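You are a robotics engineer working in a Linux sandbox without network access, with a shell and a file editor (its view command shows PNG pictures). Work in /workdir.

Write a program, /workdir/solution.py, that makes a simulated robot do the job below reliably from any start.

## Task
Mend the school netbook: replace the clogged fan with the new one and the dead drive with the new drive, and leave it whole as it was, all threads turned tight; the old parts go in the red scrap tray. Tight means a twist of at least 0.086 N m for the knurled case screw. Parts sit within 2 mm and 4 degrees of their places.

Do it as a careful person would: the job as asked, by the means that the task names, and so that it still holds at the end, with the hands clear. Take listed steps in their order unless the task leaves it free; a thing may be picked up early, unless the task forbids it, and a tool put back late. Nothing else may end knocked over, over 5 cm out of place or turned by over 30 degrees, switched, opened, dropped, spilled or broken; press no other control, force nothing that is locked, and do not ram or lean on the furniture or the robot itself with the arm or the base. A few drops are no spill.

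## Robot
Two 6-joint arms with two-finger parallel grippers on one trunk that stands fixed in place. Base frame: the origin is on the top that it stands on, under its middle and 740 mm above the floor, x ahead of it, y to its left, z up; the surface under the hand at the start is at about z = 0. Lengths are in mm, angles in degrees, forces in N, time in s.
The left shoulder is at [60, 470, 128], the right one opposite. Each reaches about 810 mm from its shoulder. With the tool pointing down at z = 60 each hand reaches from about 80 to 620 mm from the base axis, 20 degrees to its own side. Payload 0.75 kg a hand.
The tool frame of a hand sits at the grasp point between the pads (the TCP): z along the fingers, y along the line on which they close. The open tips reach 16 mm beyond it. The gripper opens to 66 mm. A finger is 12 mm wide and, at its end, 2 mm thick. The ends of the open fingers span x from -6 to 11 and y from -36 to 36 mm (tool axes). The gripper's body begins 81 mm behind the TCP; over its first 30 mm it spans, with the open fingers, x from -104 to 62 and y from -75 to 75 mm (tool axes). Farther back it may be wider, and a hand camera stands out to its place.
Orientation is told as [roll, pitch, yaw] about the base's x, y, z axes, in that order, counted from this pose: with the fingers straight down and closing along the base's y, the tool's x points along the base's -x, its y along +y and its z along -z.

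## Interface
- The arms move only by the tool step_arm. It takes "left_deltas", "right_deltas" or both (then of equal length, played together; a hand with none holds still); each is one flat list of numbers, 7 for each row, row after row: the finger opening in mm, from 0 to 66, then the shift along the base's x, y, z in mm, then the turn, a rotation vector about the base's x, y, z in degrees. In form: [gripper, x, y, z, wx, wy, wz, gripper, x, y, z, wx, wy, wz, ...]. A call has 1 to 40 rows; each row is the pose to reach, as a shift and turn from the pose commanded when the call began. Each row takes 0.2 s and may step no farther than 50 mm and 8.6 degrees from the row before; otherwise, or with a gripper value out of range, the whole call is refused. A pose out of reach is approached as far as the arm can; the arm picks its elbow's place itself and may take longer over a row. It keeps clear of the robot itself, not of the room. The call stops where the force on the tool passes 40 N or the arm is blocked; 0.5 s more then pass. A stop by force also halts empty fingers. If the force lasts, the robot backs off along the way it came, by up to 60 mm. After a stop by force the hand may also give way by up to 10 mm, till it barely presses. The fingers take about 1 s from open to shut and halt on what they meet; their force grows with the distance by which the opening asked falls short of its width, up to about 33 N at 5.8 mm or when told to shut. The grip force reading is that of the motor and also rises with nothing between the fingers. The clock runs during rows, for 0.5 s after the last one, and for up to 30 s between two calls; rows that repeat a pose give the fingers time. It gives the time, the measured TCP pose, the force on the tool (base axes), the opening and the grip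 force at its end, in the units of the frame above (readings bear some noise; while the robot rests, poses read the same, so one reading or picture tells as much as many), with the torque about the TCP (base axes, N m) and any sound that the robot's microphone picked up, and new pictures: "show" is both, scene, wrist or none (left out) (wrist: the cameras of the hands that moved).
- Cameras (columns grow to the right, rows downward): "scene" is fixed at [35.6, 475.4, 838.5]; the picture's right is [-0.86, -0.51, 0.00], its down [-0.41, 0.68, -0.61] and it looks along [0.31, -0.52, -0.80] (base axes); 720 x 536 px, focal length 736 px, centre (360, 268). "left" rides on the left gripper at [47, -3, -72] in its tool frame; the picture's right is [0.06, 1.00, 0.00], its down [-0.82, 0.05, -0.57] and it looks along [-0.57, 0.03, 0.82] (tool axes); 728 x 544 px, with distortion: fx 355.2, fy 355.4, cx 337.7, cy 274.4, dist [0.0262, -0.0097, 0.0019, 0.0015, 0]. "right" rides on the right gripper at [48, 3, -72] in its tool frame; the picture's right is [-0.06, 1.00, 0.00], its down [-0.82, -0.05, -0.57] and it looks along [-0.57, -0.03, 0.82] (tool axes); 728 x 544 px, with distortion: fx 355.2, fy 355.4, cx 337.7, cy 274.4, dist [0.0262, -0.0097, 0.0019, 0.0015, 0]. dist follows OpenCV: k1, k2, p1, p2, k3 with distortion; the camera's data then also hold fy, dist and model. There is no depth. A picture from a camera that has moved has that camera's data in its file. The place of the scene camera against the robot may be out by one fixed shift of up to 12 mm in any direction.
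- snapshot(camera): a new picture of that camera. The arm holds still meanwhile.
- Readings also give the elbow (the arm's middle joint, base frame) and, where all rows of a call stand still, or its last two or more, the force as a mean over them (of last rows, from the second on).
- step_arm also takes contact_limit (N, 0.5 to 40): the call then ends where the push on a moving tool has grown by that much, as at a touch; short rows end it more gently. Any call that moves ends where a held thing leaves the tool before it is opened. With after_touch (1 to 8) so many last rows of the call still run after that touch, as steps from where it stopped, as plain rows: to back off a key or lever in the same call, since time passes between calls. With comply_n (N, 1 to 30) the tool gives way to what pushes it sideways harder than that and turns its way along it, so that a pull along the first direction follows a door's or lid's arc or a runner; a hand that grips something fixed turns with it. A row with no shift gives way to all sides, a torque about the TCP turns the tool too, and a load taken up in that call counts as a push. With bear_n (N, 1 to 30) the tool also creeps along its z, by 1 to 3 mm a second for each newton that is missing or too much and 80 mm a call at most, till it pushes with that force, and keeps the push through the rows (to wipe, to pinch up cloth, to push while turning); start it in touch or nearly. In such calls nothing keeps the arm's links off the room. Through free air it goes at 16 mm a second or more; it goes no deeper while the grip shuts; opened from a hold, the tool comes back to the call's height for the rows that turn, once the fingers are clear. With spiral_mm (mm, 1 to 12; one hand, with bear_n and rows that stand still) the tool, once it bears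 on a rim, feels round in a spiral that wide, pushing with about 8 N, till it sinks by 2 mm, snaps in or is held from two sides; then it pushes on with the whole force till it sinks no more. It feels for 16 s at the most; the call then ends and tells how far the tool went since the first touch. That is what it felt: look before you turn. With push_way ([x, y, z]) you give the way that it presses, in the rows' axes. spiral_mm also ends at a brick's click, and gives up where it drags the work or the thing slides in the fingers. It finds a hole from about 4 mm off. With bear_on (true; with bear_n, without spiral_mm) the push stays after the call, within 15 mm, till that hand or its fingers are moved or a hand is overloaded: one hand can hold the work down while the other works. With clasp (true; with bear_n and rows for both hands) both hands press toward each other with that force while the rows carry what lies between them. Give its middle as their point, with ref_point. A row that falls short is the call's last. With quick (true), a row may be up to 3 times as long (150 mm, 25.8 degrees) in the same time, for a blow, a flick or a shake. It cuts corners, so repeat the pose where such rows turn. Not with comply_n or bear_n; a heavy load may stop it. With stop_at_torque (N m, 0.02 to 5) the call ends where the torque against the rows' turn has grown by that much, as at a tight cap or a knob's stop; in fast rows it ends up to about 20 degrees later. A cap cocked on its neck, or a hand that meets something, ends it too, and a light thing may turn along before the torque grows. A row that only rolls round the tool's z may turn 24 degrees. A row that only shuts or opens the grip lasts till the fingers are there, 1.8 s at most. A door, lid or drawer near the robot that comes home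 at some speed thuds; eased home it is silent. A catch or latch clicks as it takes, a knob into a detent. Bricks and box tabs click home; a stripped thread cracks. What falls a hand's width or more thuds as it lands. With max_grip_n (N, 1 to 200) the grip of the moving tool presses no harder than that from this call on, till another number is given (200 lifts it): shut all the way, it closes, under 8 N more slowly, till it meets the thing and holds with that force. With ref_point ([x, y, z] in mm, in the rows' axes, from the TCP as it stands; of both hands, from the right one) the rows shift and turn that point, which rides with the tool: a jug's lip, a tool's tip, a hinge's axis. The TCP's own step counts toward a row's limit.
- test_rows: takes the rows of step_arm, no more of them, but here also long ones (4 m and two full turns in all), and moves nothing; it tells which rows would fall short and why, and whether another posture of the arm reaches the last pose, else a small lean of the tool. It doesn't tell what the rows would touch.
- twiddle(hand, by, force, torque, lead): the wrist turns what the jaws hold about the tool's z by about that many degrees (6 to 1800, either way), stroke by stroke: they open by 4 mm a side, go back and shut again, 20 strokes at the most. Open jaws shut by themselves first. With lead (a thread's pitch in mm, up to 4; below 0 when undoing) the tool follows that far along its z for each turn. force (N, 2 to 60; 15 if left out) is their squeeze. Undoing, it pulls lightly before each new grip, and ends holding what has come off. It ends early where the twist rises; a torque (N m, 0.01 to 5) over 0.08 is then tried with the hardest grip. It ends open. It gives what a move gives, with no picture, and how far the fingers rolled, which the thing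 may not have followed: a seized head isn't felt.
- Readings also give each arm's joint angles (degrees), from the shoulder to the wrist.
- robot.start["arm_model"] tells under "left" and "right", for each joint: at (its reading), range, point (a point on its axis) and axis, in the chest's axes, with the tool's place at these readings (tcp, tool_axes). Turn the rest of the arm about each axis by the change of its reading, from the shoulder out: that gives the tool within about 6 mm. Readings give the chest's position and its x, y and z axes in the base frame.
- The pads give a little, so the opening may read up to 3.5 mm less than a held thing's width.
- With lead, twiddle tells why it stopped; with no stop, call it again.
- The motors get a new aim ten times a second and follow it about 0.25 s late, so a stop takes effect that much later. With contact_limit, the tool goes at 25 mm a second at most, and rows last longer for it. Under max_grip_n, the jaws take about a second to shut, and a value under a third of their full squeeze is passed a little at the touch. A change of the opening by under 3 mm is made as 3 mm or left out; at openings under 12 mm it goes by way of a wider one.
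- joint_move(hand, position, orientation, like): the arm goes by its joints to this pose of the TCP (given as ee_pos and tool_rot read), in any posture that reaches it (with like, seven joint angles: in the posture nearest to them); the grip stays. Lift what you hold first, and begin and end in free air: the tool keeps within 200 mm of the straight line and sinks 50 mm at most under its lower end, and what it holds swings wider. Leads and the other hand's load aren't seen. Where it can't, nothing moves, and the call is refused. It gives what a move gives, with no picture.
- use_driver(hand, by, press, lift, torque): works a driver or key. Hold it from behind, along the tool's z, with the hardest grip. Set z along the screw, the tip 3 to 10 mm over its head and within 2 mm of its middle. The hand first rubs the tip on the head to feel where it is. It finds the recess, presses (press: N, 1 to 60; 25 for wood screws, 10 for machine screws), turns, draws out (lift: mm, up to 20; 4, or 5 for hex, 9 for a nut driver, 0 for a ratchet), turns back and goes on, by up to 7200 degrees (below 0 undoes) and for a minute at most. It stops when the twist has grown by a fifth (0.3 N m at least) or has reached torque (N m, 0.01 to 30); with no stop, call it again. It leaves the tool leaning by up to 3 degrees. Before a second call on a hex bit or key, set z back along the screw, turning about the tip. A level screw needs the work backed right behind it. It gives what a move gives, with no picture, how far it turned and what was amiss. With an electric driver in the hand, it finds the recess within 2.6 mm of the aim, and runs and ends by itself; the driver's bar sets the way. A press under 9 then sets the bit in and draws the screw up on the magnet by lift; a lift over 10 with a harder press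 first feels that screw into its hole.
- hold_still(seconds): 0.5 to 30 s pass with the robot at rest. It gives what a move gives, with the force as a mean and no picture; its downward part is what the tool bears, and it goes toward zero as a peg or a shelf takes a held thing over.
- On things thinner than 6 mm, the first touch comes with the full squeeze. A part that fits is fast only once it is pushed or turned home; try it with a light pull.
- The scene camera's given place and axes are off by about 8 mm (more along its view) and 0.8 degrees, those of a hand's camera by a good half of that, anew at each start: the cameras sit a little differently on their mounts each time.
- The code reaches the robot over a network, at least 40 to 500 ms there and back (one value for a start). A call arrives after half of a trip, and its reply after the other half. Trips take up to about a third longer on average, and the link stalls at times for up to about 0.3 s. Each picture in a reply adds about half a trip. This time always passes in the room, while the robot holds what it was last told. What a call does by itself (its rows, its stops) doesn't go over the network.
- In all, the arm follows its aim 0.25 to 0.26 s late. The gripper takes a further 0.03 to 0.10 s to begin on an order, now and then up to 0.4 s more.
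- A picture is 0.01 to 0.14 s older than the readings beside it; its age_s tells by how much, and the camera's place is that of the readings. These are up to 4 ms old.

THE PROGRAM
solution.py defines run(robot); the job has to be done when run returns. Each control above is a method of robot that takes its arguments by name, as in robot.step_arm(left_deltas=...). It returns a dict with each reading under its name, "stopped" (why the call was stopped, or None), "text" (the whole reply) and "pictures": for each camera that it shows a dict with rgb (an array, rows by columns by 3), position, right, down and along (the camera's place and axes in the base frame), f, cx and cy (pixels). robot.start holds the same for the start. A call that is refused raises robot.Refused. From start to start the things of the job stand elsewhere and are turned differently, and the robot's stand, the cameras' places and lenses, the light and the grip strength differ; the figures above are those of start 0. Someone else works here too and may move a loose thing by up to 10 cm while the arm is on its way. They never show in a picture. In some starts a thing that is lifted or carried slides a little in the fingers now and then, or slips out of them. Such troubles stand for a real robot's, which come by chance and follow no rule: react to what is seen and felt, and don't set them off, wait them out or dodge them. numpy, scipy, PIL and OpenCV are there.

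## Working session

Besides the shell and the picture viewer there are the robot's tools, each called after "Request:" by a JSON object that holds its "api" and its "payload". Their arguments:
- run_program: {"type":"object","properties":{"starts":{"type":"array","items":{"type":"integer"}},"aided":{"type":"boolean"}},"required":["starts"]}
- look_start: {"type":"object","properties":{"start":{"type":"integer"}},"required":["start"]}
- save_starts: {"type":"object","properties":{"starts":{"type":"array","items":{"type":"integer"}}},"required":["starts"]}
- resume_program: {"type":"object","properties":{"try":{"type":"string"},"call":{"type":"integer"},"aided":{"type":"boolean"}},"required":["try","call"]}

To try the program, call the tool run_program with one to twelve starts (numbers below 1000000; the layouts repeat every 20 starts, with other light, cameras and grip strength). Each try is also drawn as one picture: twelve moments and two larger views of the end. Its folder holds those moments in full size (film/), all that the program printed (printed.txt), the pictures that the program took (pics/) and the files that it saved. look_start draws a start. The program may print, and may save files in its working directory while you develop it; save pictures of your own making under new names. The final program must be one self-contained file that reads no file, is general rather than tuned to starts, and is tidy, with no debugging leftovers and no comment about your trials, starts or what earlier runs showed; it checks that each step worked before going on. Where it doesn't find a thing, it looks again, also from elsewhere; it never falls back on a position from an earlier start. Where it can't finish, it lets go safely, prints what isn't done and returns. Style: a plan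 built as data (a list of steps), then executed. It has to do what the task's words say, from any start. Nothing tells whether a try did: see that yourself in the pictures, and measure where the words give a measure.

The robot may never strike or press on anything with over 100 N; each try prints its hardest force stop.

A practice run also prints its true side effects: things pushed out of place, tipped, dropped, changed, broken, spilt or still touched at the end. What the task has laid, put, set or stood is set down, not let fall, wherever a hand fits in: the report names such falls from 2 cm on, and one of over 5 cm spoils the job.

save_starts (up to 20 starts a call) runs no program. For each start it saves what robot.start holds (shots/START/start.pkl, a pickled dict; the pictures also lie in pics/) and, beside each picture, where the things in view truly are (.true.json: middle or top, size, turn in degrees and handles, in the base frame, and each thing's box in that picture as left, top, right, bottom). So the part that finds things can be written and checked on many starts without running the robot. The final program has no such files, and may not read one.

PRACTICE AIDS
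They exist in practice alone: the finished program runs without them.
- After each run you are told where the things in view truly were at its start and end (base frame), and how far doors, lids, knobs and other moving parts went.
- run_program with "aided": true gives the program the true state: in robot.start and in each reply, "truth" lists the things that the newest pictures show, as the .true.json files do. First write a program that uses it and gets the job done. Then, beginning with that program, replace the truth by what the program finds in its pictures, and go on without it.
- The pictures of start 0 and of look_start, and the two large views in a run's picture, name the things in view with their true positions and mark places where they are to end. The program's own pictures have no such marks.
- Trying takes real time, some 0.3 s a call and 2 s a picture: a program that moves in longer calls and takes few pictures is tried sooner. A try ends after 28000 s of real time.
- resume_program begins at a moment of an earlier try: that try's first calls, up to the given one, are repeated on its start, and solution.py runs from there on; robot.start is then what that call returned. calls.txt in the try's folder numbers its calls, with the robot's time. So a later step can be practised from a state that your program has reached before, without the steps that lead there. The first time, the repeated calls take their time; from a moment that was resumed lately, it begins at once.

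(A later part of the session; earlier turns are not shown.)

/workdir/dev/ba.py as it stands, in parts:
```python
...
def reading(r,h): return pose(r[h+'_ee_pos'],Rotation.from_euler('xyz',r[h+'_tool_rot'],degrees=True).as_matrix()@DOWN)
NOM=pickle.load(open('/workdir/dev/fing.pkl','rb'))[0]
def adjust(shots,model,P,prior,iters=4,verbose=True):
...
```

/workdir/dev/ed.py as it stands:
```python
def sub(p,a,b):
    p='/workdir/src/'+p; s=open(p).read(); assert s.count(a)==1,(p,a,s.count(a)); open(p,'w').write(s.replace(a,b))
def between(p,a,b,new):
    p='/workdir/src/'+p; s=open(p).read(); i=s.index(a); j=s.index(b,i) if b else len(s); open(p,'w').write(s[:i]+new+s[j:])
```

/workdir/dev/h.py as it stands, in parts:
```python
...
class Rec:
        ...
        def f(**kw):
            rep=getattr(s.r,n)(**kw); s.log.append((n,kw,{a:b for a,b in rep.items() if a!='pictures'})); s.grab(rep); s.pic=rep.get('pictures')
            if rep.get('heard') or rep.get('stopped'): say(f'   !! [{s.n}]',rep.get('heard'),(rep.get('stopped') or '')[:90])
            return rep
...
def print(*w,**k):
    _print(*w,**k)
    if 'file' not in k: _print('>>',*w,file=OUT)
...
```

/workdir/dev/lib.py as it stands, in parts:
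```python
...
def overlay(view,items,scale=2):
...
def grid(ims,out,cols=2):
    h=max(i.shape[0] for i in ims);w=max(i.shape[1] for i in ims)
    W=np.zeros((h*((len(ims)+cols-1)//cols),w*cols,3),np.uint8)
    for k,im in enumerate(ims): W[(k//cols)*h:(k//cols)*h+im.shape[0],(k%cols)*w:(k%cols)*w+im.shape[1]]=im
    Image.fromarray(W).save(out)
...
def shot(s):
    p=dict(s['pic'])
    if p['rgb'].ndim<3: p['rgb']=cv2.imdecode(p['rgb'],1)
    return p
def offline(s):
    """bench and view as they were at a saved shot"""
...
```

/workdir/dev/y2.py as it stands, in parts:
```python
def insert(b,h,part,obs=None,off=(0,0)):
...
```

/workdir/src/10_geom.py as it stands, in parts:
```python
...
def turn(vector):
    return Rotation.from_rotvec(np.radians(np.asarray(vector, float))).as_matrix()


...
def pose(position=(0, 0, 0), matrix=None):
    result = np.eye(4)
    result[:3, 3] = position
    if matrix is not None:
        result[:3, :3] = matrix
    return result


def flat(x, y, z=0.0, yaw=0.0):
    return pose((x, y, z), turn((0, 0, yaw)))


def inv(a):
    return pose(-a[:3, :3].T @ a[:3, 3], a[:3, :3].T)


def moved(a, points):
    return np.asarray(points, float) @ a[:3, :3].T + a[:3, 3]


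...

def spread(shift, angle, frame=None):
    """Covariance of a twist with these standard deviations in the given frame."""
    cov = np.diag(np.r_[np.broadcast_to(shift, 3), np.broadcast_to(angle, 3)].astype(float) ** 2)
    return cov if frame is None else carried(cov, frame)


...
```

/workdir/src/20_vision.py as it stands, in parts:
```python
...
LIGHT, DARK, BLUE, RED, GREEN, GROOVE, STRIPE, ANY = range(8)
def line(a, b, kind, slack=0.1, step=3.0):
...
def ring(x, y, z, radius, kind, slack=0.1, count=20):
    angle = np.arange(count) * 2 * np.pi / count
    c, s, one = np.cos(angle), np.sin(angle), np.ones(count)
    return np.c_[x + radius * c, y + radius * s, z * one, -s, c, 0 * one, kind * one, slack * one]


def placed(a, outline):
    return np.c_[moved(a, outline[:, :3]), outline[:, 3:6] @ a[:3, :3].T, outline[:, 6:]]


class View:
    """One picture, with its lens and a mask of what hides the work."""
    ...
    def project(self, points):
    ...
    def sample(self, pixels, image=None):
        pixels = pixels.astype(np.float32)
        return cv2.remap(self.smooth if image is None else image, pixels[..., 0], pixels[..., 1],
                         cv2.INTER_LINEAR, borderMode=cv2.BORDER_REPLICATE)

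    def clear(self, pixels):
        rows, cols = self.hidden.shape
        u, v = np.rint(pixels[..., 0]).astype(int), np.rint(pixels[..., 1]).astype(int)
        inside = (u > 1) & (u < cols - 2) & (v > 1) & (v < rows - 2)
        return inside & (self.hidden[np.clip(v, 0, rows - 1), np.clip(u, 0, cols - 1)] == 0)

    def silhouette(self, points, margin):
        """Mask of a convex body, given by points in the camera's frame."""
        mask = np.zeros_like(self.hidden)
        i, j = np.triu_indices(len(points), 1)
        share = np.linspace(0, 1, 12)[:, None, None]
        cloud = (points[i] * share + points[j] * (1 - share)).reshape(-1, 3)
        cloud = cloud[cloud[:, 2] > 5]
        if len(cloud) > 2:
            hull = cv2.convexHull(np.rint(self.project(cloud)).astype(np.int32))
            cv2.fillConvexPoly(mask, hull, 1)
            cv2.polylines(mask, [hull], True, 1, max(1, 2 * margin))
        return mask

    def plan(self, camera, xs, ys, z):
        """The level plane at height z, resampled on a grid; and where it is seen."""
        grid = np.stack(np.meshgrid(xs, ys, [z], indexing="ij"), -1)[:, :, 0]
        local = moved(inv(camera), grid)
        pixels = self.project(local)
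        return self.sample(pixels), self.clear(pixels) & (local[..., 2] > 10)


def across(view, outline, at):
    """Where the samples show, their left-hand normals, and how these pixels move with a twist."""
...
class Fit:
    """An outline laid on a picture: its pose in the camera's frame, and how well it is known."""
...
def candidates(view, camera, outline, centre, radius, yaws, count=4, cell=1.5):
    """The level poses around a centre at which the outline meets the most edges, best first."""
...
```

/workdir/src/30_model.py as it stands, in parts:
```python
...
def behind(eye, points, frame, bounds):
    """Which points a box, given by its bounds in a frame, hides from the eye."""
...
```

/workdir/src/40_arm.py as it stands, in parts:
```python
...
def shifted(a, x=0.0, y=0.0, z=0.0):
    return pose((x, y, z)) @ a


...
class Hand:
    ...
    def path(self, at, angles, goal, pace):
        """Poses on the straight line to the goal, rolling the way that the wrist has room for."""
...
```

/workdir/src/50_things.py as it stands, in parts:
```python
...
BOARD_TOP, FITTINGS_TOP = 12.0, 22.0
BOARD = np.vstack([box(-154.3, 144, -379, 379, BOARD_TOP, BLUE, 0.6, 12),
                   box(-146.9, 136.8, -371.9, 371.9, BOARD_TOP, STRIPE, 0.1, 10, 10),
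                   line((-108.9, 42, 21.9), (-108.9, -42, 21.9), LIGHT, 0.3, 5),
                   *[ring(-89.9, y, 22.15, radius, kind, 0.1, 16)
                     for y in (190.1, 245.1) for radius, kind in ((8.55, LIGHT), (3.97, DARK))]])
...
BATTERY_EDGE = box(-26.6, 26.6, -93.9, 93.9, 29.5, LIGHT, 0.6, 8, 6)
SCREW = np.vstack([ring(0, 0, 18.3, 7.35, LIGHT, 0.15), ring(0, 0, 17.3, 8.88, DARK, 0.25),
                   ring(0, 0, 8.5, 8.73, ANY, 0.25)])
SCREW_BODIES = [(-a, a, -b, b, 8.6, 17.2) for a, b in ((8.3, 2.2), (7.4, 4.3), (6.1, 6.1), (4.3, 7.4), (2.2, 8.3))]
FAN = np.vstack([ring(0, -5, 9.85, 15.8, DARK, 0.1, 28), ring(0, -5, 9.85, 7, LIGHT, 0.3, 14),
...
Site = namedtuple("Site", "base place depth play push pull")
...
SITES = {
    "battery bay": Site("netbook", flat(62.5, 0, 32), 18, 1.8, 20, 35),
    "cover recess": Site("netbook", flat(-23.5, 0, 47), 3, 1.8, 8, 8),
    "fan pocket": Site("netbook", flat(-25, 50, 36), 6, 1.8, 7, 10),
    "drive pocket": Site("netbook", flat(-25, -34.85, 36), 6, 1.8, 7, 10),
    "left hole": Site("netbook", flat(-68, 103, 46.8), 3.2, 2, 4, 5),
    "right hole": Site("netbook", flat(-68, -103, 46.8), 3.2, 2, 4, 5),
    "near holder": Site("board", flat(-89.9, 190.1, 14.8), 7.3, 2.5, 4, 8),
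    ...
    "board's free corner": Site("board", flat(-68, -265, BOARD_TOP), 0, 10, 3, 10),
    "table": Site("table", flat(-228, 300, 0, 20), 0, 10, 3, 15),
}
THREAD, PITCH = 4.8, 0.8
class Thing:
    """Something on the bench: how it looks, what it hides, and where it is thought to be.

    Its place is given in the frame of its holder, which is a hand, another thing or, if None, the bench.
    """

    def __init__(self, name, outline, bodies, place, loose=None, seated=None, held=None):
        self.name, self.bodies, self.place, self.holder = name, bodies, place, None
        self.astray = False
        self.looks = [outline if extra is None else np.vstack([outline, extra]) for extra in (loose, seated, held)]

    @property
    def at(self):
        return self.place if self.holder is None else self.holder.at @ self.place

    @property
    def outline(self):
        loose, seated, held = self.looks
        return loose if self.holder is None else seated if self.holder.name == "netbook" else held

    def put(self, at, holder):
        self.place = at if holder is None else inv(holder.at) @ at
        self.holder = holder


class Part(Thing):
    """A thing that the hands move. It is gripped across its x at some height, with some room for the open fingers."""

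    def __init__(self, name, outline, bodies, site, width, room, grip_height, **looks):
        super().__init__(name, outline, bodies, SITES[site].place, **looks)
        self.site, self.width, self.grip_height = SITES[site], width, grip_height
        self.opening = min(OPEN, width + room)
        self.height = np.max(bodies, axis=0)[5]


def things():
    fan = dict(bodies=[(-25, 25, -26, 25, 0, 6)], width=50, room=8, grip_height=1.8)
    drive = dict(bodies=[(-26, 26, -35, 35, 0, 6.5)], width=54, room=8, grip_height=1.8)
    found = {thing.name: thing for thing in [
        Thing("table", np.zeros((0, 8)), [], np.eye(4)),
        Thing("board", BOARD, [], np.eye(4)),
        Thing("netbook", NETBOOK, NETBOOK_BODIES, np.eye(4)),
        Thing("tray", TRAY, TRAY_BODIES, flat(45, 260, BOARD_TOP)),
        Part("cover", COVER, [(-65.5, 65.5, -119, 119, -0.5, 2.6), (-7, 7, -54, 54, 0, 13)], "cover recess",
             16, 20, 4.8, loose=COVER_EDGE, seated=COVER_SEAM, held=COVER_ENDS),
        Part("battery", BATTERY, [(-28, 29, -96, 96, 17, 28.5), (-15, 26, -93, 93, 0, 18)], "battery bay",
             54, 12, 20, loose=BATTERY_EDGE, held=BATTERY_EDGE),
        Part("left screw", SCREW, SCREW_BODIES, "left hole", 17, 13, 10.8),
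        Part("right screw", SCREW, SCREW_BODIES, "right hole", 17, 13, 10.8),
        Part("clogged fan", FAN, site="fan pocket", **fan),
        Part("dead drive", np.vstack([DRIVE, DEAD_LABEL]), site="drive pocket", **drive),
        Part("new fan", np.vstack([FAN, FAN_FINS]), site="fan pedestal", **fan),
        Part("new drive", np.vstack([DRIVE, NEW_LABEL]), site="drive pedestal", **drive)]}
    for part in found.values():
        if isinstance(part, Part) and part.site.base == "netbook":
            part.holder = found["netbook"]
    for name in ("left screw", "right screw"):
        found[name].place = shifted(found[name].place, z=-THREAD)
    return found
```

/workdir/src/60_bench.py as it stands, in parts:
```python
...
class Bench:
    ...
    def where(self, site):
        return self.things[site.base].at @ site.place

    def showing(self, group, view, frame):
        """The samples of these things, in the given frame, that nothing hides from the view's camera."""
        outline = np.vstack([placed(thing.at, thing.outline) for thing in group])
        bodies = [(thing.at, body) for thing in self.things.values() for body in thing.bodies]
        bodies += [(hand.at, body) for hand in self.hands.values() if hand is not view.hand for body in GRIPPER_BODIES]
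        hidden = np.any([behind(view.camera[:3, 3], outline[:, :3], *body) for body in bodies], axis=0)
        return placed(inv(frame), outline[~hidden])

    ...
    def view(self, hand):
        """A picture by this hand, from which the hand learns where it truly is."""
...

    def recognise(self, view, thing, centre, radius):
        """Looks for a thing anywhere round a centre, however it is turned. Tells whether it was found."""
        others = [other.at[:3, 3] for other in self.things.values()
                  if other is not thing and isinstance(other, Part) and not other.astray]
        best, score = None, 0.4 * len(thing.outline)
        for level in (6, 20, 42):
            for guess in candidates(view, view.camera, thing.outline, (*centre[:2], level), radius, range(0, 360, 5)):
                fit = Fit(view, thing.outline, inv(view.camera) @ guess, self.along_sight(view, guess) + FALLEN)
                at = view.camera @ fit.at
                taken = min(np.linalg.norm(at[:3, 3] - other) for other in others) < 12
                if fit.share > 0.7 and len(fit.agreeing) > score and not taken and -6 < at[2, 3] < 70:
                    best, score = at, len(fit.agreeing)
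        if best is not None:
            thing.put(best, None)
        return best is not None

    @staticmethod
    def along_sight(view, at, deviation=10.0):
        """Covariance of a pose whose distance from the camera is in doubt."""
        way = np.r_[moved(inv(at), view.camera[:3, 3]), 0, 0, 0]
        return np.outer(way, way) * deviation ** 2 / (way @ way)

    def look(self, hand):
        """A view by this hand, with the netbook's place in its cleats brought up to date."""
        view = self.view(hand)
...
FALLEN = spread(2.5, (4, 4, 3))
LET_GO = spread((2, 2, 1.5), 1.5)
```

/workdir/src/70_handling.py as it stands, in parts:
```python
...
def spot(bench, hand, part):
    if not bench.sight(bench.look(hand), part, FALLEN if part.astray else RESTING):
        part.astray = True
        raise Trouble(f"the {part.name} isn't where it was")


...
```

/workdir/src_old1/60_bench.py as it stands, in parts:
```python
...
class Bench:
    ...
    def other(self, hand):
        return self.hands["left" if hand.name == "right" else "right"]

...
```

```bash
cd /workdir && cat > dev/t5.py <<'E'
import pickle,numpy as np,sys
L=pickle.load(open(f'/workdir/runs/{sys.argv[1]}/log.pkl','rb'))
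for i in range(int(sys.argv[2]),int(sys.argv[3])):
    n,k,r=L[i]
    if n!='step_arm': print(i,n); continue
    h='left' if 'left_deltas' in k else 'right'
    rows=np.reshape(k[h+'_deltas'],(-1,7))
    print(i,len(rows),rows[-1,1:].round(1).tolist(),r[h+'_ee_pos'],r[h+'_tool_rot'],np.round(r[h+'_ft_force']).astype(int).tolist(),[r[h+'_joint angles'][j] for j in (1,3,5)])
E
python3 dev/t5.py 026_start11 388 412 | tr -d ','; python3 dev/t5.py 026_start6 598 622 | tr -d ','
```

```text
388 2 [1.7 -3.7 8.0 -1.1 -0.5 -0.1] [319.1 -78.2 65.4] [1.1 11.6 93.7] [2 -3 0] [51.1 40.6 78.1]
389 2 [-3.1 4.7 -5.5 1.3 0.8 -0.1] [316.0 -73.6 59.1] [1.9 10.2 93.8] [-1 0 0] [51.2 41.6 78.7]
390 2 [2.1 -2.5 6.6 -0.7 -0.7 -0.1] [317.2 -75.3 64.4] [1.6 10.7 93.7] [-7 15 -2] [51.1 40.7 79.1]
391 4 [0.5 2.0 -3.2 -0.8 0.1 -0.2] [316.0 -75.0 52.7] [1.9 11.1 93.3] [9 -20 0] [50.8 43.5 76.3]
392 snapshot
393 2 [1.6 -1.7 2.4 -0.2 -0.4 0.7] [317.1 -75.0 57.2] [1.7 11.0 93.8] [-4 8 -4] [50.7 42.8 77.0]
394 2 [-1.3 1.1 -7.4 0.5 0.3 -0.1] [317.7 -75.2 51.0] [1.5 11.4 94.0] [9 -19 2] [50.6 44.4 75.1]
395 2 [-0.7 0.3 2.9 0.2 -0.0 -0.8] [316.8 -71.5 52.2] [1.7 10.4 93.9] [-3 6 -3] [50.5 44.2 76.5]
396 2 [0.3 -3.4 2.6 -1.0 -0.2 -0.1] [317.6 -75.1 58.2] [1.4 11.3 93.6] [-5 10 -2] [50.5 43.2 76.5]
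397 2 [-1.0 0.8 -5.2 0.2 0.2 0.1] [318.0 -76.4 54.0] [1.3 11.7 93.6] [7 -14 2] [50.5 44.0 75.3]
398 2 [0.7 -1.6 5.9 -0.4 -0.1 0.6] [316.6 -76.2 57.0] [1.6 11.6 93.5] [-5 9 -3] [50.4 43.5 76.1]
399 2 [-0.5 3.0 -6.7 0.9 0.1 0.3] [317.7 -75.4 54.7] [1.4 11.4 94.1] [6 -12 2] [50.5 43.8 75.8]
400 2 [-0.4 0.2 0.6 0.1 -0.1 -0.7] [317.3 -74.0 54.0] [1.5 11.0 93.9] [1 -3 -1] [50.5 43.9 76.1]
401 2 [-0.3 -1.5 0.7 -0.4 0.1 -0.1] [316.2 -74.5 54.7] [1.8 11.2 93.7] [-7 12 -3] [50.4 43.9 76.1]
402 2 [1.2 -0.5 0.6 -0.2 -0.2 0.7] [317.4 -75.7 55.4] [1.5 11.5 94.0] [-5 9 -1] [50.4 43.8 75.7]
403 2 [-0.1 -1.1 1.7 -0.3 -0.0 -0.1] [318.3 -77.5 59.0] [1.3 12.0 94.1] [1 1 0] [50.4 43.1 75.9]
404 22 [-13.7 323.3 100.5 8.5 -13.5 -89.2] [304.9 241.5 167.3] [-2.6 0.9 3.7] [6 -7 2] [-4.1 106.6 76.3]
405 snapshot
406 2 [0.0 0.0 0.0 0.0 0.0 0.0] [304.7 241.8 167.2] [-2.6 0.9 3.7] [6 -6 1] [-4.2 106.7 76.4]
407 21 [9.1 -321.1 -57.2 -8.1 13.7 88.0] [315.8 -76.2 102.5] [1.6 12.0 92.8] [7 -14 3] [50.0 35.7 84.0]
408 snapshot
409 8 [1.9 1.0 -49.2 1.9 0.8 0.9] [316.2 -75.4 62.8] [2.0 11.0 93.6] [2 -4 4] [50.8 41.7 78.3]
410 snapshot
411 2 [2.8 -2.3 7.6 -0.8 -0.8 0.3] [316.7 -76.9 64.7] [1.9 11.2 93.7] [-9 18 -2] [51.1 40.8 78.6]
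598 4 [-1.9 -5.2 -2.4 1.0 0.7 9.9] [279.2 60.8 114.7] [-1.1 -1.6 97.2] [-5 10 -2] [23.7 78.8 78.6]
599 snapshot
600 6 [-1.3 2.2 -30.9 0.5 0.5 -0.1] [279.7 59.1 86.8] [-1.0 -1.6 97.2] [0 1 3] [25.5 81.4 74.3]
601 snapshot
602 4 [-0.2 2.1 -17.0 0.3 0.3 -0.4] [277.8 60.2 70.1] [-0.6 -1.9 97.2] [0 -1 3] [26.4 83.2 71.9]
603 snapshot
604 3 [2.1 -0.9 12.0 -1.2 -1.0 -0.0] [279.0 61.0 69.5] [-1.0 -1.9 96.9] [6 -11 0] [26.3 83.5 71.6]
605 2 [-0.5 -0.9 4.1 -0.6 -0.0 0.1] [278.4 60.5 72.7] [-0.9 -1.4 97.0] [4 -7 -4] [25.9 83.5 71.6]
606 2 [-0.1 0.4 -6.3 0.6 0.4 0.1] [277.7 61.8 69.6] [-0.9 -1.5 97.0] [4 -10 -1] [25.9 84.2 70.9]
607 2 [0.0 0.0 0.0 0.0 0.0 0.0] [277.6 61.9 69.6] [-0.9 -1.5 97.0] [4 -10 -1] [25.8 84.3 70.9]
608 4 [0.9 0.2 50.3 -0.7 -0.4 0.2] [278.6 60.8 115.0] [-0.8 -1.8 97.0] [0 0 -5] [23.8 78.5 79.0]
609 snapshot
610 6 [-0.7 1.9 -42.2 1.5 0.7 0.3] [278.1 60.8 87.4] [-0.7 -1.7 97.0] [0 -2 3] [25.1 81.8 74.4]
611 snapshot
612 4 [0.8 -0.5 -15.0 -0.1 -0.2 0.0] [278.5 60.3 72.8] [-0.9 -1.2 97.1] [0 -1 3] [25.8 83.6 71.3]
613 snapshot
614 34 [0.0 0.0 -0.7 0.0 0.0 -0.0] [278.9 62.5 68.6] [-1.0 -1.7 97.4] [-3 6 1] [26.0 84.1 71.0]
615 snapshot
616 2 [0.8 -5.4 9.1 -1.1 -0.0 -1.0] [278.8 59.3 72.6] [-0.6 -1.2 96.7] [-3 6 -2] [26.0 83.3 71.6]
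617 2 [0.0 1.5 0.5 0.3 -0.1 0.5] [279.0 60.4 72.9] [-0.8 -1.5 97.0] [-1 5 -3] [26.0 83.2 71.8]
618 2 [-1.1 0.7 1.4 -0.1 -0.0 -0.3] [278.8 60.6 73.0] [-0.7 -1.5 97.0] [0 1 -2] [26.0 83.2 71.9]
619 34 [0.0 0.0 -0.7 0.0 0.0 -0.0] [278.8 58.5 75.2] [-0.8 -1.1 96.5] [3 -6 1] [26.0 82.9 71.9]
620 snapshot
621 2 [-0.9 4.1 -5.7 0.7 0.0 0.9] [277.6 63.0 68.8] [-0.9 -1.9 97.1] [4 -8 0] [26.0 84.2 71.3]
```

```bash
cd /workdir && cat > dev/t6.py <<'E'
import os; os.environ['PARTS']='10,20,30,40,50,60'
from lib import *
S=pickle.load(open('runs/026_start9/shots.pkl','rb')); ims=[]
def crop(s,p,r=22,n=300):
    v=View(shot(s)); l=moved(inv(s['cam']),p); u=v.project(l); k=r*355/l[2]
    return cv2.warpAffine(v.rgb,np.array([[n/2/k,0,n/2-u[0]*n/2/k],[0,n/2/k,n/2-u[1]*n/2/k]]),(n,n),flags=cv2.INTER_CUBIC)[::-1,::-1]
for i,s in enumerate(S):
    if 206<=int(s['tag'])<=232 and len(ims)<8: ims.append(crop(s,np.array([-66,-114,59.]))); print(i,s['tag'],s['cam'][:3,3].round())
for i,s in enumerate(S):
    if 206<=int(s['tag'])<=262:
        l=moved(inv(s['cam']),[-90,245,24.]); 
for s in [s for s in S if int(s['tag']) in (186,187,281)][:1]: ims.append(crop(s,np.array([-90,245,24.])))
grid(ims,'v/a.png',5)
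E
python3 dev/t6.py
```

```text
44 206 [ -66. -101.  181.]
45 209 [-65. -98. 220.]
46 213 [-154. -101.  223.]
47 215 [-203.  -36.  180.]
48 217 [-62. -47. 215.]
49 219 [-151.  -22.  166.]
50 221 [-105.   36.  190.]
51 224 [ -65. -101.  228.]
```

View /workdir/v/a.png

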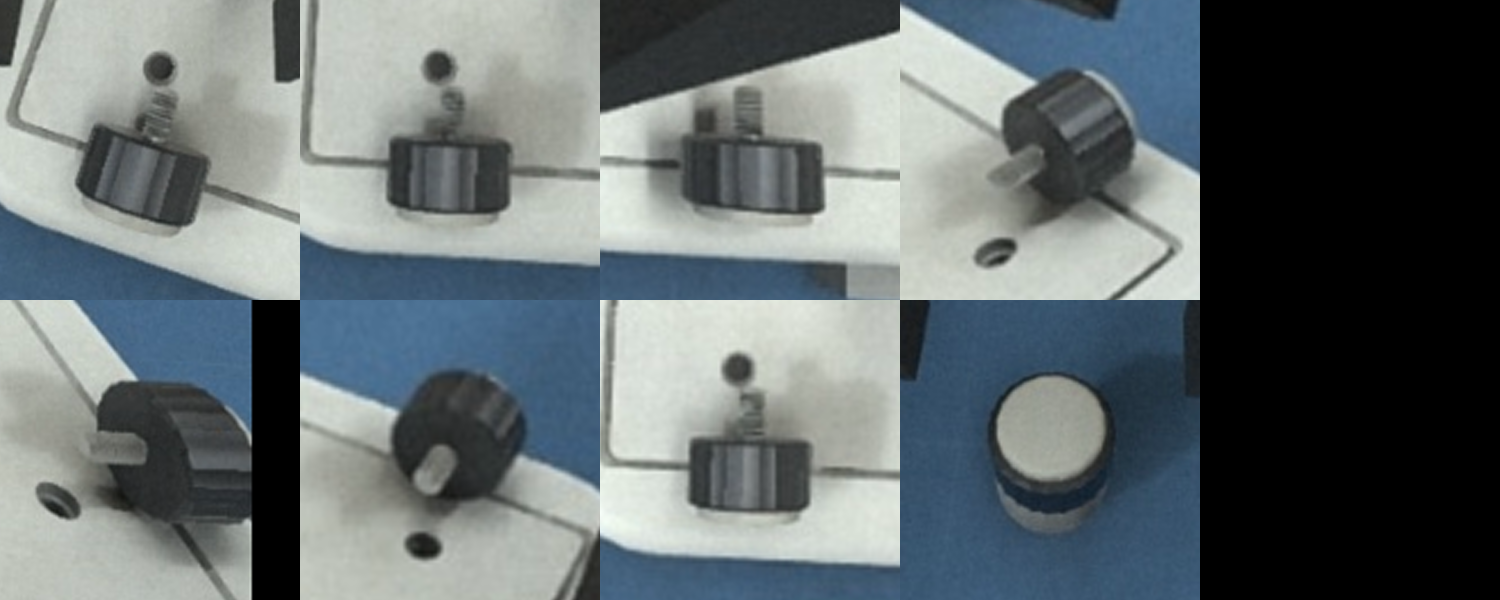

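```bash
cd /workdir
python3 - <<'E'
import sys; sys.path.insert(0,'/workdir/dev')
from ed import *
# ---- things
between('50_things.py','SCREW = np.vstack(','SCREW_BODIES =','''SCREW = np.vstack([ring(0, 0, 18.3, 7.35, LIGHT, 0.15), ring(0, 0, 17.3, 8.85, DARK, 0.25),
                   ring(0, 0, 8.5, 8.75, DARK, 0.25)])
SCREW_SIDES = np.vstack([line((0, 8.8, 8.5), (0, 8.8, 17.3), DARK, 0.25, 1.7),
                         line((0, -8.8, 17.3), (0, -8.8, 8.5), DARK, 0.25, 1.7),
                         line((0, 1.9, 0), (0, 1.9, 7.5), ANY, 0.25, 1.8), line((0, -1.9, 7.5), (0, -1.9, 0), ANY, 0.25, 1.8)])
HEAD = np.array([0, 0, 13.0])
''')
sub('50_things.py','''    def put(self, at, holder):''','''    def seen_from(self, eye):
        """The outline for an eye at this point of the thing's own frame."""
        return self.outline

    def put(self, at, holder):''')
sub('50_things.py','''        self.height = np.max(bodies, axis=0)[5]
''','''
    @property
    def top(self):
        return moved(self.at, self.outline[:, :3])[:, 2].max()


class Screw(Part):
    """A knurled screw, with the holder in which it waits. Its outline changes with the side that it shows."""

    def __init__(self, name, site, stand):
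        super().__init__(name, SCREW, SCREW_BODIES, site, 17, 13, 10.8)
        self.stand = SITES[stand]
        self.place = shifted(self.place, z=-THREAD)

    def seen_from(self, eye):
        x, y, z = eye - HEAD
        aside = np.hypot(x, y)
        cap, top, bottom = SCREW.reshape(3, -1, 8).copy()
        near = cap[:, :2] @ (x, y) > 0
        cap[near, 2] -= 0.8 * aside / np.hypot(aside, z)
        if z < 0:
            rims = np.vstack([top[near], bottom[~near]]) * (1, 1, 1, -1, -1, -1, 1, 1)
        else:
            far = top[~near] if z > 0.6 * aside else top[:0]
            cap[~near, 6] = LIGHT if z > 0.6 * aside else ANY
            rims = np.vstack([cap, far, bottom[near]])
        sides = SCREW_SIDES[(SCREW_SIDES[:, 2] > 8.5) | ((8.5 - SCREW_SIDES[:, 2]) * aside > 8.8 * z)]
        return np.vstack([rims, placed(flat(0, 0, 0, np.degrees(np.arctan2(y, x))), sides[:len(sides) * (aside > 0.4 * abs(z))])])


def tipped(middle, yaw, angle):
    """The pose of a screw whose head's middle is here, turned by yaw and then tipped about its x."""
    return pose(middle, turn((0, 0, yaw)) @ turn((angle, 0, 0))) @ pose(-HEAD)


LIES = [tipped((0, 0, 5.3), 0, 180), *[tipped((0, 0, height), yaw, angle)
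                                       for angle, height in ((90, 8.8), (50, 9.8)) for yaw in range(0, 360, 20)]]
''')
sub('50_things.py','''        Part("left screw", SCREW, SCREW_BODIES, "left hole", 17, 13, 10.8),
        Part("right screw", SCREW, SCREW_BODIES, "right hole", 17, 13, 10.8),
''','''        Screw("left screw", "left hole", "far holder"),
        Screw("right screw", "right hole", "near holder"),
''')
sub('50_things.py','''    for name in ("left screw", "right screw"):
        found[name].place = shifted(found[name].place, z=-THREAD)
''','')
sub('50_things.py','Thing("board", BOARD, [], np.eye(4))','Thing("board", BOARD, [(-154, 144, -379, 379, 0, BOARD_TOP - 0.5)], np.eye(4))')
sub('50_things.py','''    "table": Site(''','''    "middle of the table": Site("table", flat(-205, 535, 0), 0, 10, 3, 10),
    "table": Site(''')
sub('50_things.py','46.8), 3.2, 2, 4, 5),\n    "right','46.8), 3.2, 2, 4, 10),\n    "right')
sub('50_things.py','46.8), 3.2, 2, 4, 5),','46.8), 3.2, 2, 4, 10),')
# ---- bench
sub('60_bench.py','''        outline = np.vstack([placed(thing.at, thing.outline) for thing in group])
''','''        eye = view.camera[:3, 3]
        outline = np.vstack([placed(thing.at, thing.seen_from(moved(inv(thing.at), eye))) for thing in group])
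''')
sub('60_bench.py','behind(view.camera[:3, 3], outline','behind(eye, outline')
between('60_bench.py','    def recognise(','    @staticmethod','''    def ground(self, points, without, margin=0.0):
        """The height of what lies under these points, or within a margin of them, but for one thing."""
        heights = np.zeros(len(points))
        for thing in self.things.values():
            for body in thing.bodies * (thing is not without):
                corners = moved(thing.at, cloud(body, np.inf))
                low, high = corners.min(0), corners.max(0)
                over = np.all((points[:, :2] > low[:2] - margin) & (points[:, :2] < high[:2] + margin), axis=1)
                heights[over] = np.maximum(heights[over], high[2])
        return heights

    def screw_guesses(self, view, screw, centre, radius):
        """The sites of the screws, and the poses on the ground round a centre in which a screw meets the most edges."""
        grey = cv2.GaussianBlur(view.smooth.mean(-1), (0, 0), 2.0)
        slope = np.dstack(np.gradient(grey)[::-1]) / (grey[..., None] + 25)
        slope /= np.linalg.norm(slope, axis=2, keepdims=True) + 0.02
        tile = np.array(list(itertools.product(range(-14, 15, 2), repeat=2)))
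        to_camera, found = inv(view.camera), []
        for offset in itertools.product(range(-radius, radius + 15, 30), repeat=2):
            spots = centre[:2] + offset + tile
            spots = np.c_[spots, self.ground(spots, screw)]
            local = moved(to_camera, spots)
            spots = spots[view.clear(view.project(local)) & (local[:, 2] > 40)]
            scored = []
            for lie in LIES if len(spots) else ():
                at = to_camera @ pose(spots.mean(0)) @ lie
                outline = screw.seen_from(inv(at)[:3, 3])
                pixels = view.project(moved(to_camera, spots[:, None] + moved(lie, outline[:, :3])))
                response = (view.sample(pixels, slope) * across(view, outline, at)[1]).sum(-1) * view.clear(pixels)
                kinds = outline[:, 6]
                score = np.select([kinds == DARK, kinds == LIGHT], [-response, response], np.abs(response) - 0.2).mean(1)
                scored.append((score.max(), pose(spots[score.argmax()]) @ lie))
            found += sorted(scored, key=lambda each: -each[0])[:3]
        sites = [self.where(site) for name, site in SITES.items() if name.endswith(("hole", "holder"))]
        return sites + [at for _, at in sorted(found, key=lambda each: -each[0])[:12]]

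    def recognise(self, view, thing, centre, radius):
        """Looks for a thing anywhere round a centre, however it is turned. Tells whether it was found."""
        others = [other.at[:3, 3] for other in self.things.values()
                  if other is not thing and isinstance(other, Part) and not other.astray]
        if isinstance(thing, Screw):
            guesses = [(at, self.along_sight(view, at, 2) + TOPPLED) for at in self.screw_guesses(view, thing, centre, radius)]
        else:
            guesses = [(at, self.along_sight(view, at, 10) + FALLEN) for level in (6, 20, 42) for at in candidates(
                view, view.camera, thing.outline, (*centre[:2], level), radius, range(0, 360, 5))]
        best, score = None, 0
        for guess, cov in guesses:
            outline = thing.seen_from(moved(inv(guess), view.camera[:3, 3]))
            fit = Fit(view, outline, inv(view.camera) @ guess, cov)
            at = view.camera @ fit.at
            taken = min(np.linalg.norm(at[:3, 3] - other) for other in others) < 12
            enough = len(fit.agreeing) > max(0.4 * len(outline), 22) and fit.share > 0.7
            if enough and len(fit.agreeing) * fit.share > score and not taken and -6 < at[2, 3] < 75:
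                best, score = at, len(fit.agreeing) * fit.share
        if best is not None:
            thing.put(best, None)
        return best is not None

''')
sub('60_bench.py','deviation=10.0','deviation')
sub('60_bench.py','LET_GO =','TOPPLED = spread(1.2, (7, 7, 0.1), pose(HEAD))\nLET_GO =')
sub('10_geom.py','def spread(','''def cloud(body, spacing):
    """Points all through a box, given by its bounds."""
    return np.array(list(itertools.product(*[np.linspace(a, b, 2 + int((b - a) / spacing))
                                             for a, b in np.reshape(body, (3, 2))])))


def spread(''')
sub('20_vision.py','''    def silhouette(self''','''    def XXsilhouette(self''')
between('20_vision.py','    def XXsilhouette(','    def plan(','')
E
cat > dev/t7.py <<'E'
import os,time; os.environ['PARTS']='10,20,30,40,50,60'
from lib import *
def crop(im,u,k,n=240): return cv2.warpAffine(im,np.array([[n/2/k,0,n/2-u[0]*n/2/k],[0,n/2/k,n/2-u[1]*n/2/k]]),(n,n),flags=cv2.INTER_AREA)[::-1,::-1]
def show(b,v,t):
    o=t.seen_from(moved(inv(t.at),v.camera[:3,3])); f=Fit(v,o,inv(v.camera)@t.at,TOPPLED)
    l=moved(f.at,HEAD); return crop(overlay(v,[(o,f.at,f.agreeing)],3),v.project(l)*3+1,3*20*355/l[2]),f
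if __name__=='__main__':
  S=pickle.load(open('runs/026_start9/shots.pkl','rb')); ims=[]
  for i in range(44,54):
    b,v=offline(S[i]); t=b.things['right screw']; t0=time.time()
    ok=b.recognise(v,t,np.array([-68,-103,47.]),115)
    if ok: im,f=show(b,v,t); ims.append(im); print(i,moved(t.at,HEAD).round(1),t.at[:3,2].round(2),len(f.agreeing),f.shown,round(time.time()-t0,1))
    else: print(i,'-')
  grid(ims,'v/a.png',5)
E
python3 dev/t7.py
```

```text
44 [ -65.9 -117.8   59.6] [ 0.   -1.    0.03] 34 38 2.6
45 [ -65.8 -117.2   60. ] [ 0.04 -1.   -0.03] 36 38 3.7
46 [ -65.3 -117.6   58.2] [ 0.04 -1.   -0.01] 37 37 3.1
47 [ -61.5 -119.8   55.6] [ 0.07 -1.    0.01] 29 38 2.9
48 -
49 [ -64.  -119.3   56.6] [ 0.03 -1.   -0.03] 29 34 2.6
50 [ -65.4 -119.4   57. ] [ 0.02 -1.   -0.01] 35 38 3.6
51 [ -65.8 -117.4   60. ] [ 0.03 -1.   -0.02] 38 38 4.1
52 [ -65.4 -117.6   58.2] [ 0.04 -1.   -0.01] 38 38 3.0
53 [ -61.7 -119.6   55.6] [ 0.08 -1.   -0.02] 34 38 3.0
```

View /workdir/v/a.png

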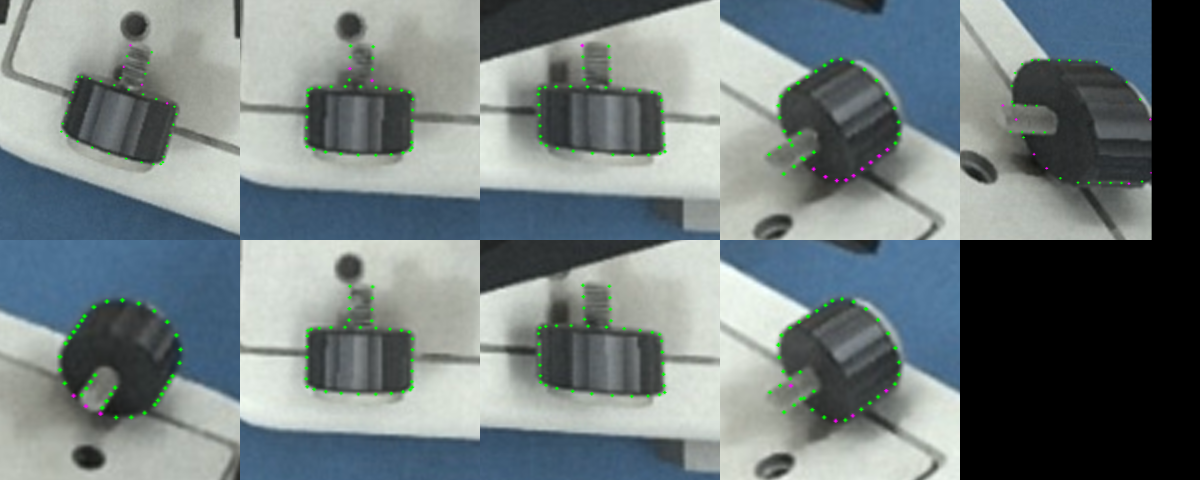

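```bash
cd /workdir && wc -l src/*.py dev/h.py
```

```text
   88 src/10_geom.py
  230 src/20_vision.py
   50 src/30_model.py
  343 src/40_arm.py
  170 src/50_things.py
  163 src/60_bench.py
  374 src/70_handling.py
  100 src/80_plan.py
   99 dev/h.py
 1617 total
```

```bash
cd /workdir && cat src/10_geom.py src/30_model.py
```

```text
import itertools
from collections import namedtuple

import cv2
import numpy as np
from scipy.ndimage import gaussian_filter1d, maximum_filter1d
from scipy.spatial.transform import Rotation

# ---------------------------------------------------------------- geometry
# Poses are 4x4 matrices in mm. A twist is [shift in mm, rotation vector in degrees].

DOWN = np.diag([-1.0, 1.0, -1.0])


def turn(vector):
    return Rotation.from_rotvec(np.radians(np.asarray(vector, float))).as_matrix()


def turn_vector(matrix):
    return np.degrees(Rotation.from_matrix(matrix).as_rotvec())


def pose(position=(0, 0, 0), matrix=None):
    result = np.eye(4)
    result[:3, 3] = position
    if matrix is not None:
        result[:3, :3] = matrix
    return result


def flat(x, y, z=0.0, yaw=0.0):
    return pose((x, y, z), turn((0, 0, yaw)))


def inv(a):
    return pose(-a[:3, :3].T @ a[:3, 3], a[:3, :3].T)


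def moved(a, points):
    return np.asarray(points, float) @ a[:3, :3].T + a[:3, 3]


def from_twist(twist):
    return pose(twist[:3], turn(twist[3:]))


def to_twist(a):
    return np.r_[a[:3, 3], turn_vector(a[:3, :3])]


def heading(a):
    return np.degrees(np.arctan2(a[1, 0], a[0, 0]))


def tilt(a):
    return np.degrees(np.arccos(np.clip(a[2, 2], -1, 1)))


def wrap(angle, period=360.0):
    return (angle + period / 2) % period - period / 2


def skew(v):
    return np.array([[0, -v[2], v[1]], [v[2], 0, -v[0]], [-v[1], v[0], 0.0]])


def adjoint(a):
    """Carries a twist from the frame a into the frame in which a is given."""
    result = np.zeros((6, 6))
    result[:3, :3] = result[3:, 3:] = a[:3, :3]
    result[:3, 3:] = skew(a[:3, 3]) @ a[:3, :3] * np.pi / 180
    return result


def cloud(body, spacing):
    """Points all through a box, given by its bounds."""
    return np.array(list(itertools.product(*[np.linspace(a, b, 2 + int((b - a) / spacing))
                                             for a, b in np.reshape(body, (3, 2))])))


def spread(shift, angle, frame=None):
    """Covariance of a twist with these standard deviations in the given frame."""
    cov = np.diag(np.r_[np.broadcast_to(shift, 3), np.broadcast_to(angle, 3)].astype(float) ** 2)
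    return cov if frame is None else carried(cov, frame)


def carried(cov, frame):
    return adjoint(frame) @ cov @ adjoint(frame).T


# ---------------------------------------------------------------- the gripper as its camera sees it

TIP = 15.2


def finger_edges(width, side):
    """Near edge, tip and far edge of one finger's silhouette, as functions of the tool's z."""
    def near(z):
        return np.array([9.26 + 0.208 * (11 - z), side * (width / 2 + 3.79 + 0.43 * (11 - z)), z])

    def far(z):
        return np.array([-2.8 - 0.362 * (11 - z), side * (width / 2 + 0.31 + 0.1 * (11 - z)), z])

    def tip(x):
        return np.array([x, side * (width / 2 - 0.07), TIP])
    return near, tip, far


def finger_outline(width):
    rows = []
    for side in (-1, 1):
        near, tip, far = finger_edges(width, side)
        for a, b, step in ((near(-17), near(10), 1.5), (tip(7), tip(0), 0.5), (far(10), far(-40), 2.0)):
            rows.append(line(a, b, DARK, 0.02, step) if side > 0 else line(b, a, DARK, 0.02, step))
    return np.vstack(rows)


def finger_mask(view, tool, width):
    mask = np.zeros_like(view.hidden)
    for side in (-1, 1):
        near, tip, far = finger_edges(width, side)
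        out = np.array([0, side * 90.0, 0])
        corners = np.array([near(-31) + out, near(-31), near(TIP), tip(8.4), tip(-1.3), far(-75), far(-75) + out])
        rim = np.vstack([np.linspace(a, b, 12) for a, b in zip(corners, np.roll(corners, -1, 0))])
        polygon = np.rint(view.project(moved(tool, rim))).astype(np.int32)
        cv2.fillPoly(mask, [polygon], 1)
        cv2.polylines(mask, [polygon], True, 1, 5)
    return mask


def behind(eye, points, frame, bounds):
    """Which points a box, given by its bounds in a frame, hides from the eye."""
    eye, points = moved(inv(frame), eye), moved(inv(frame), points)
    way = points - eye
    way = np.where(np.abs(way) < 1e-6, 1e-6, way)
    hits = (np.reshape(bounds, (3, 2)).T[:, None] - eye) / way
    enter, leave = hits.min(0).max(1), hits.max(0).min(1)
    return (enter < leave) & (leave > 0) & (enter < 1 - 0.3 / np.linalg.norm(way, axis=1))
```

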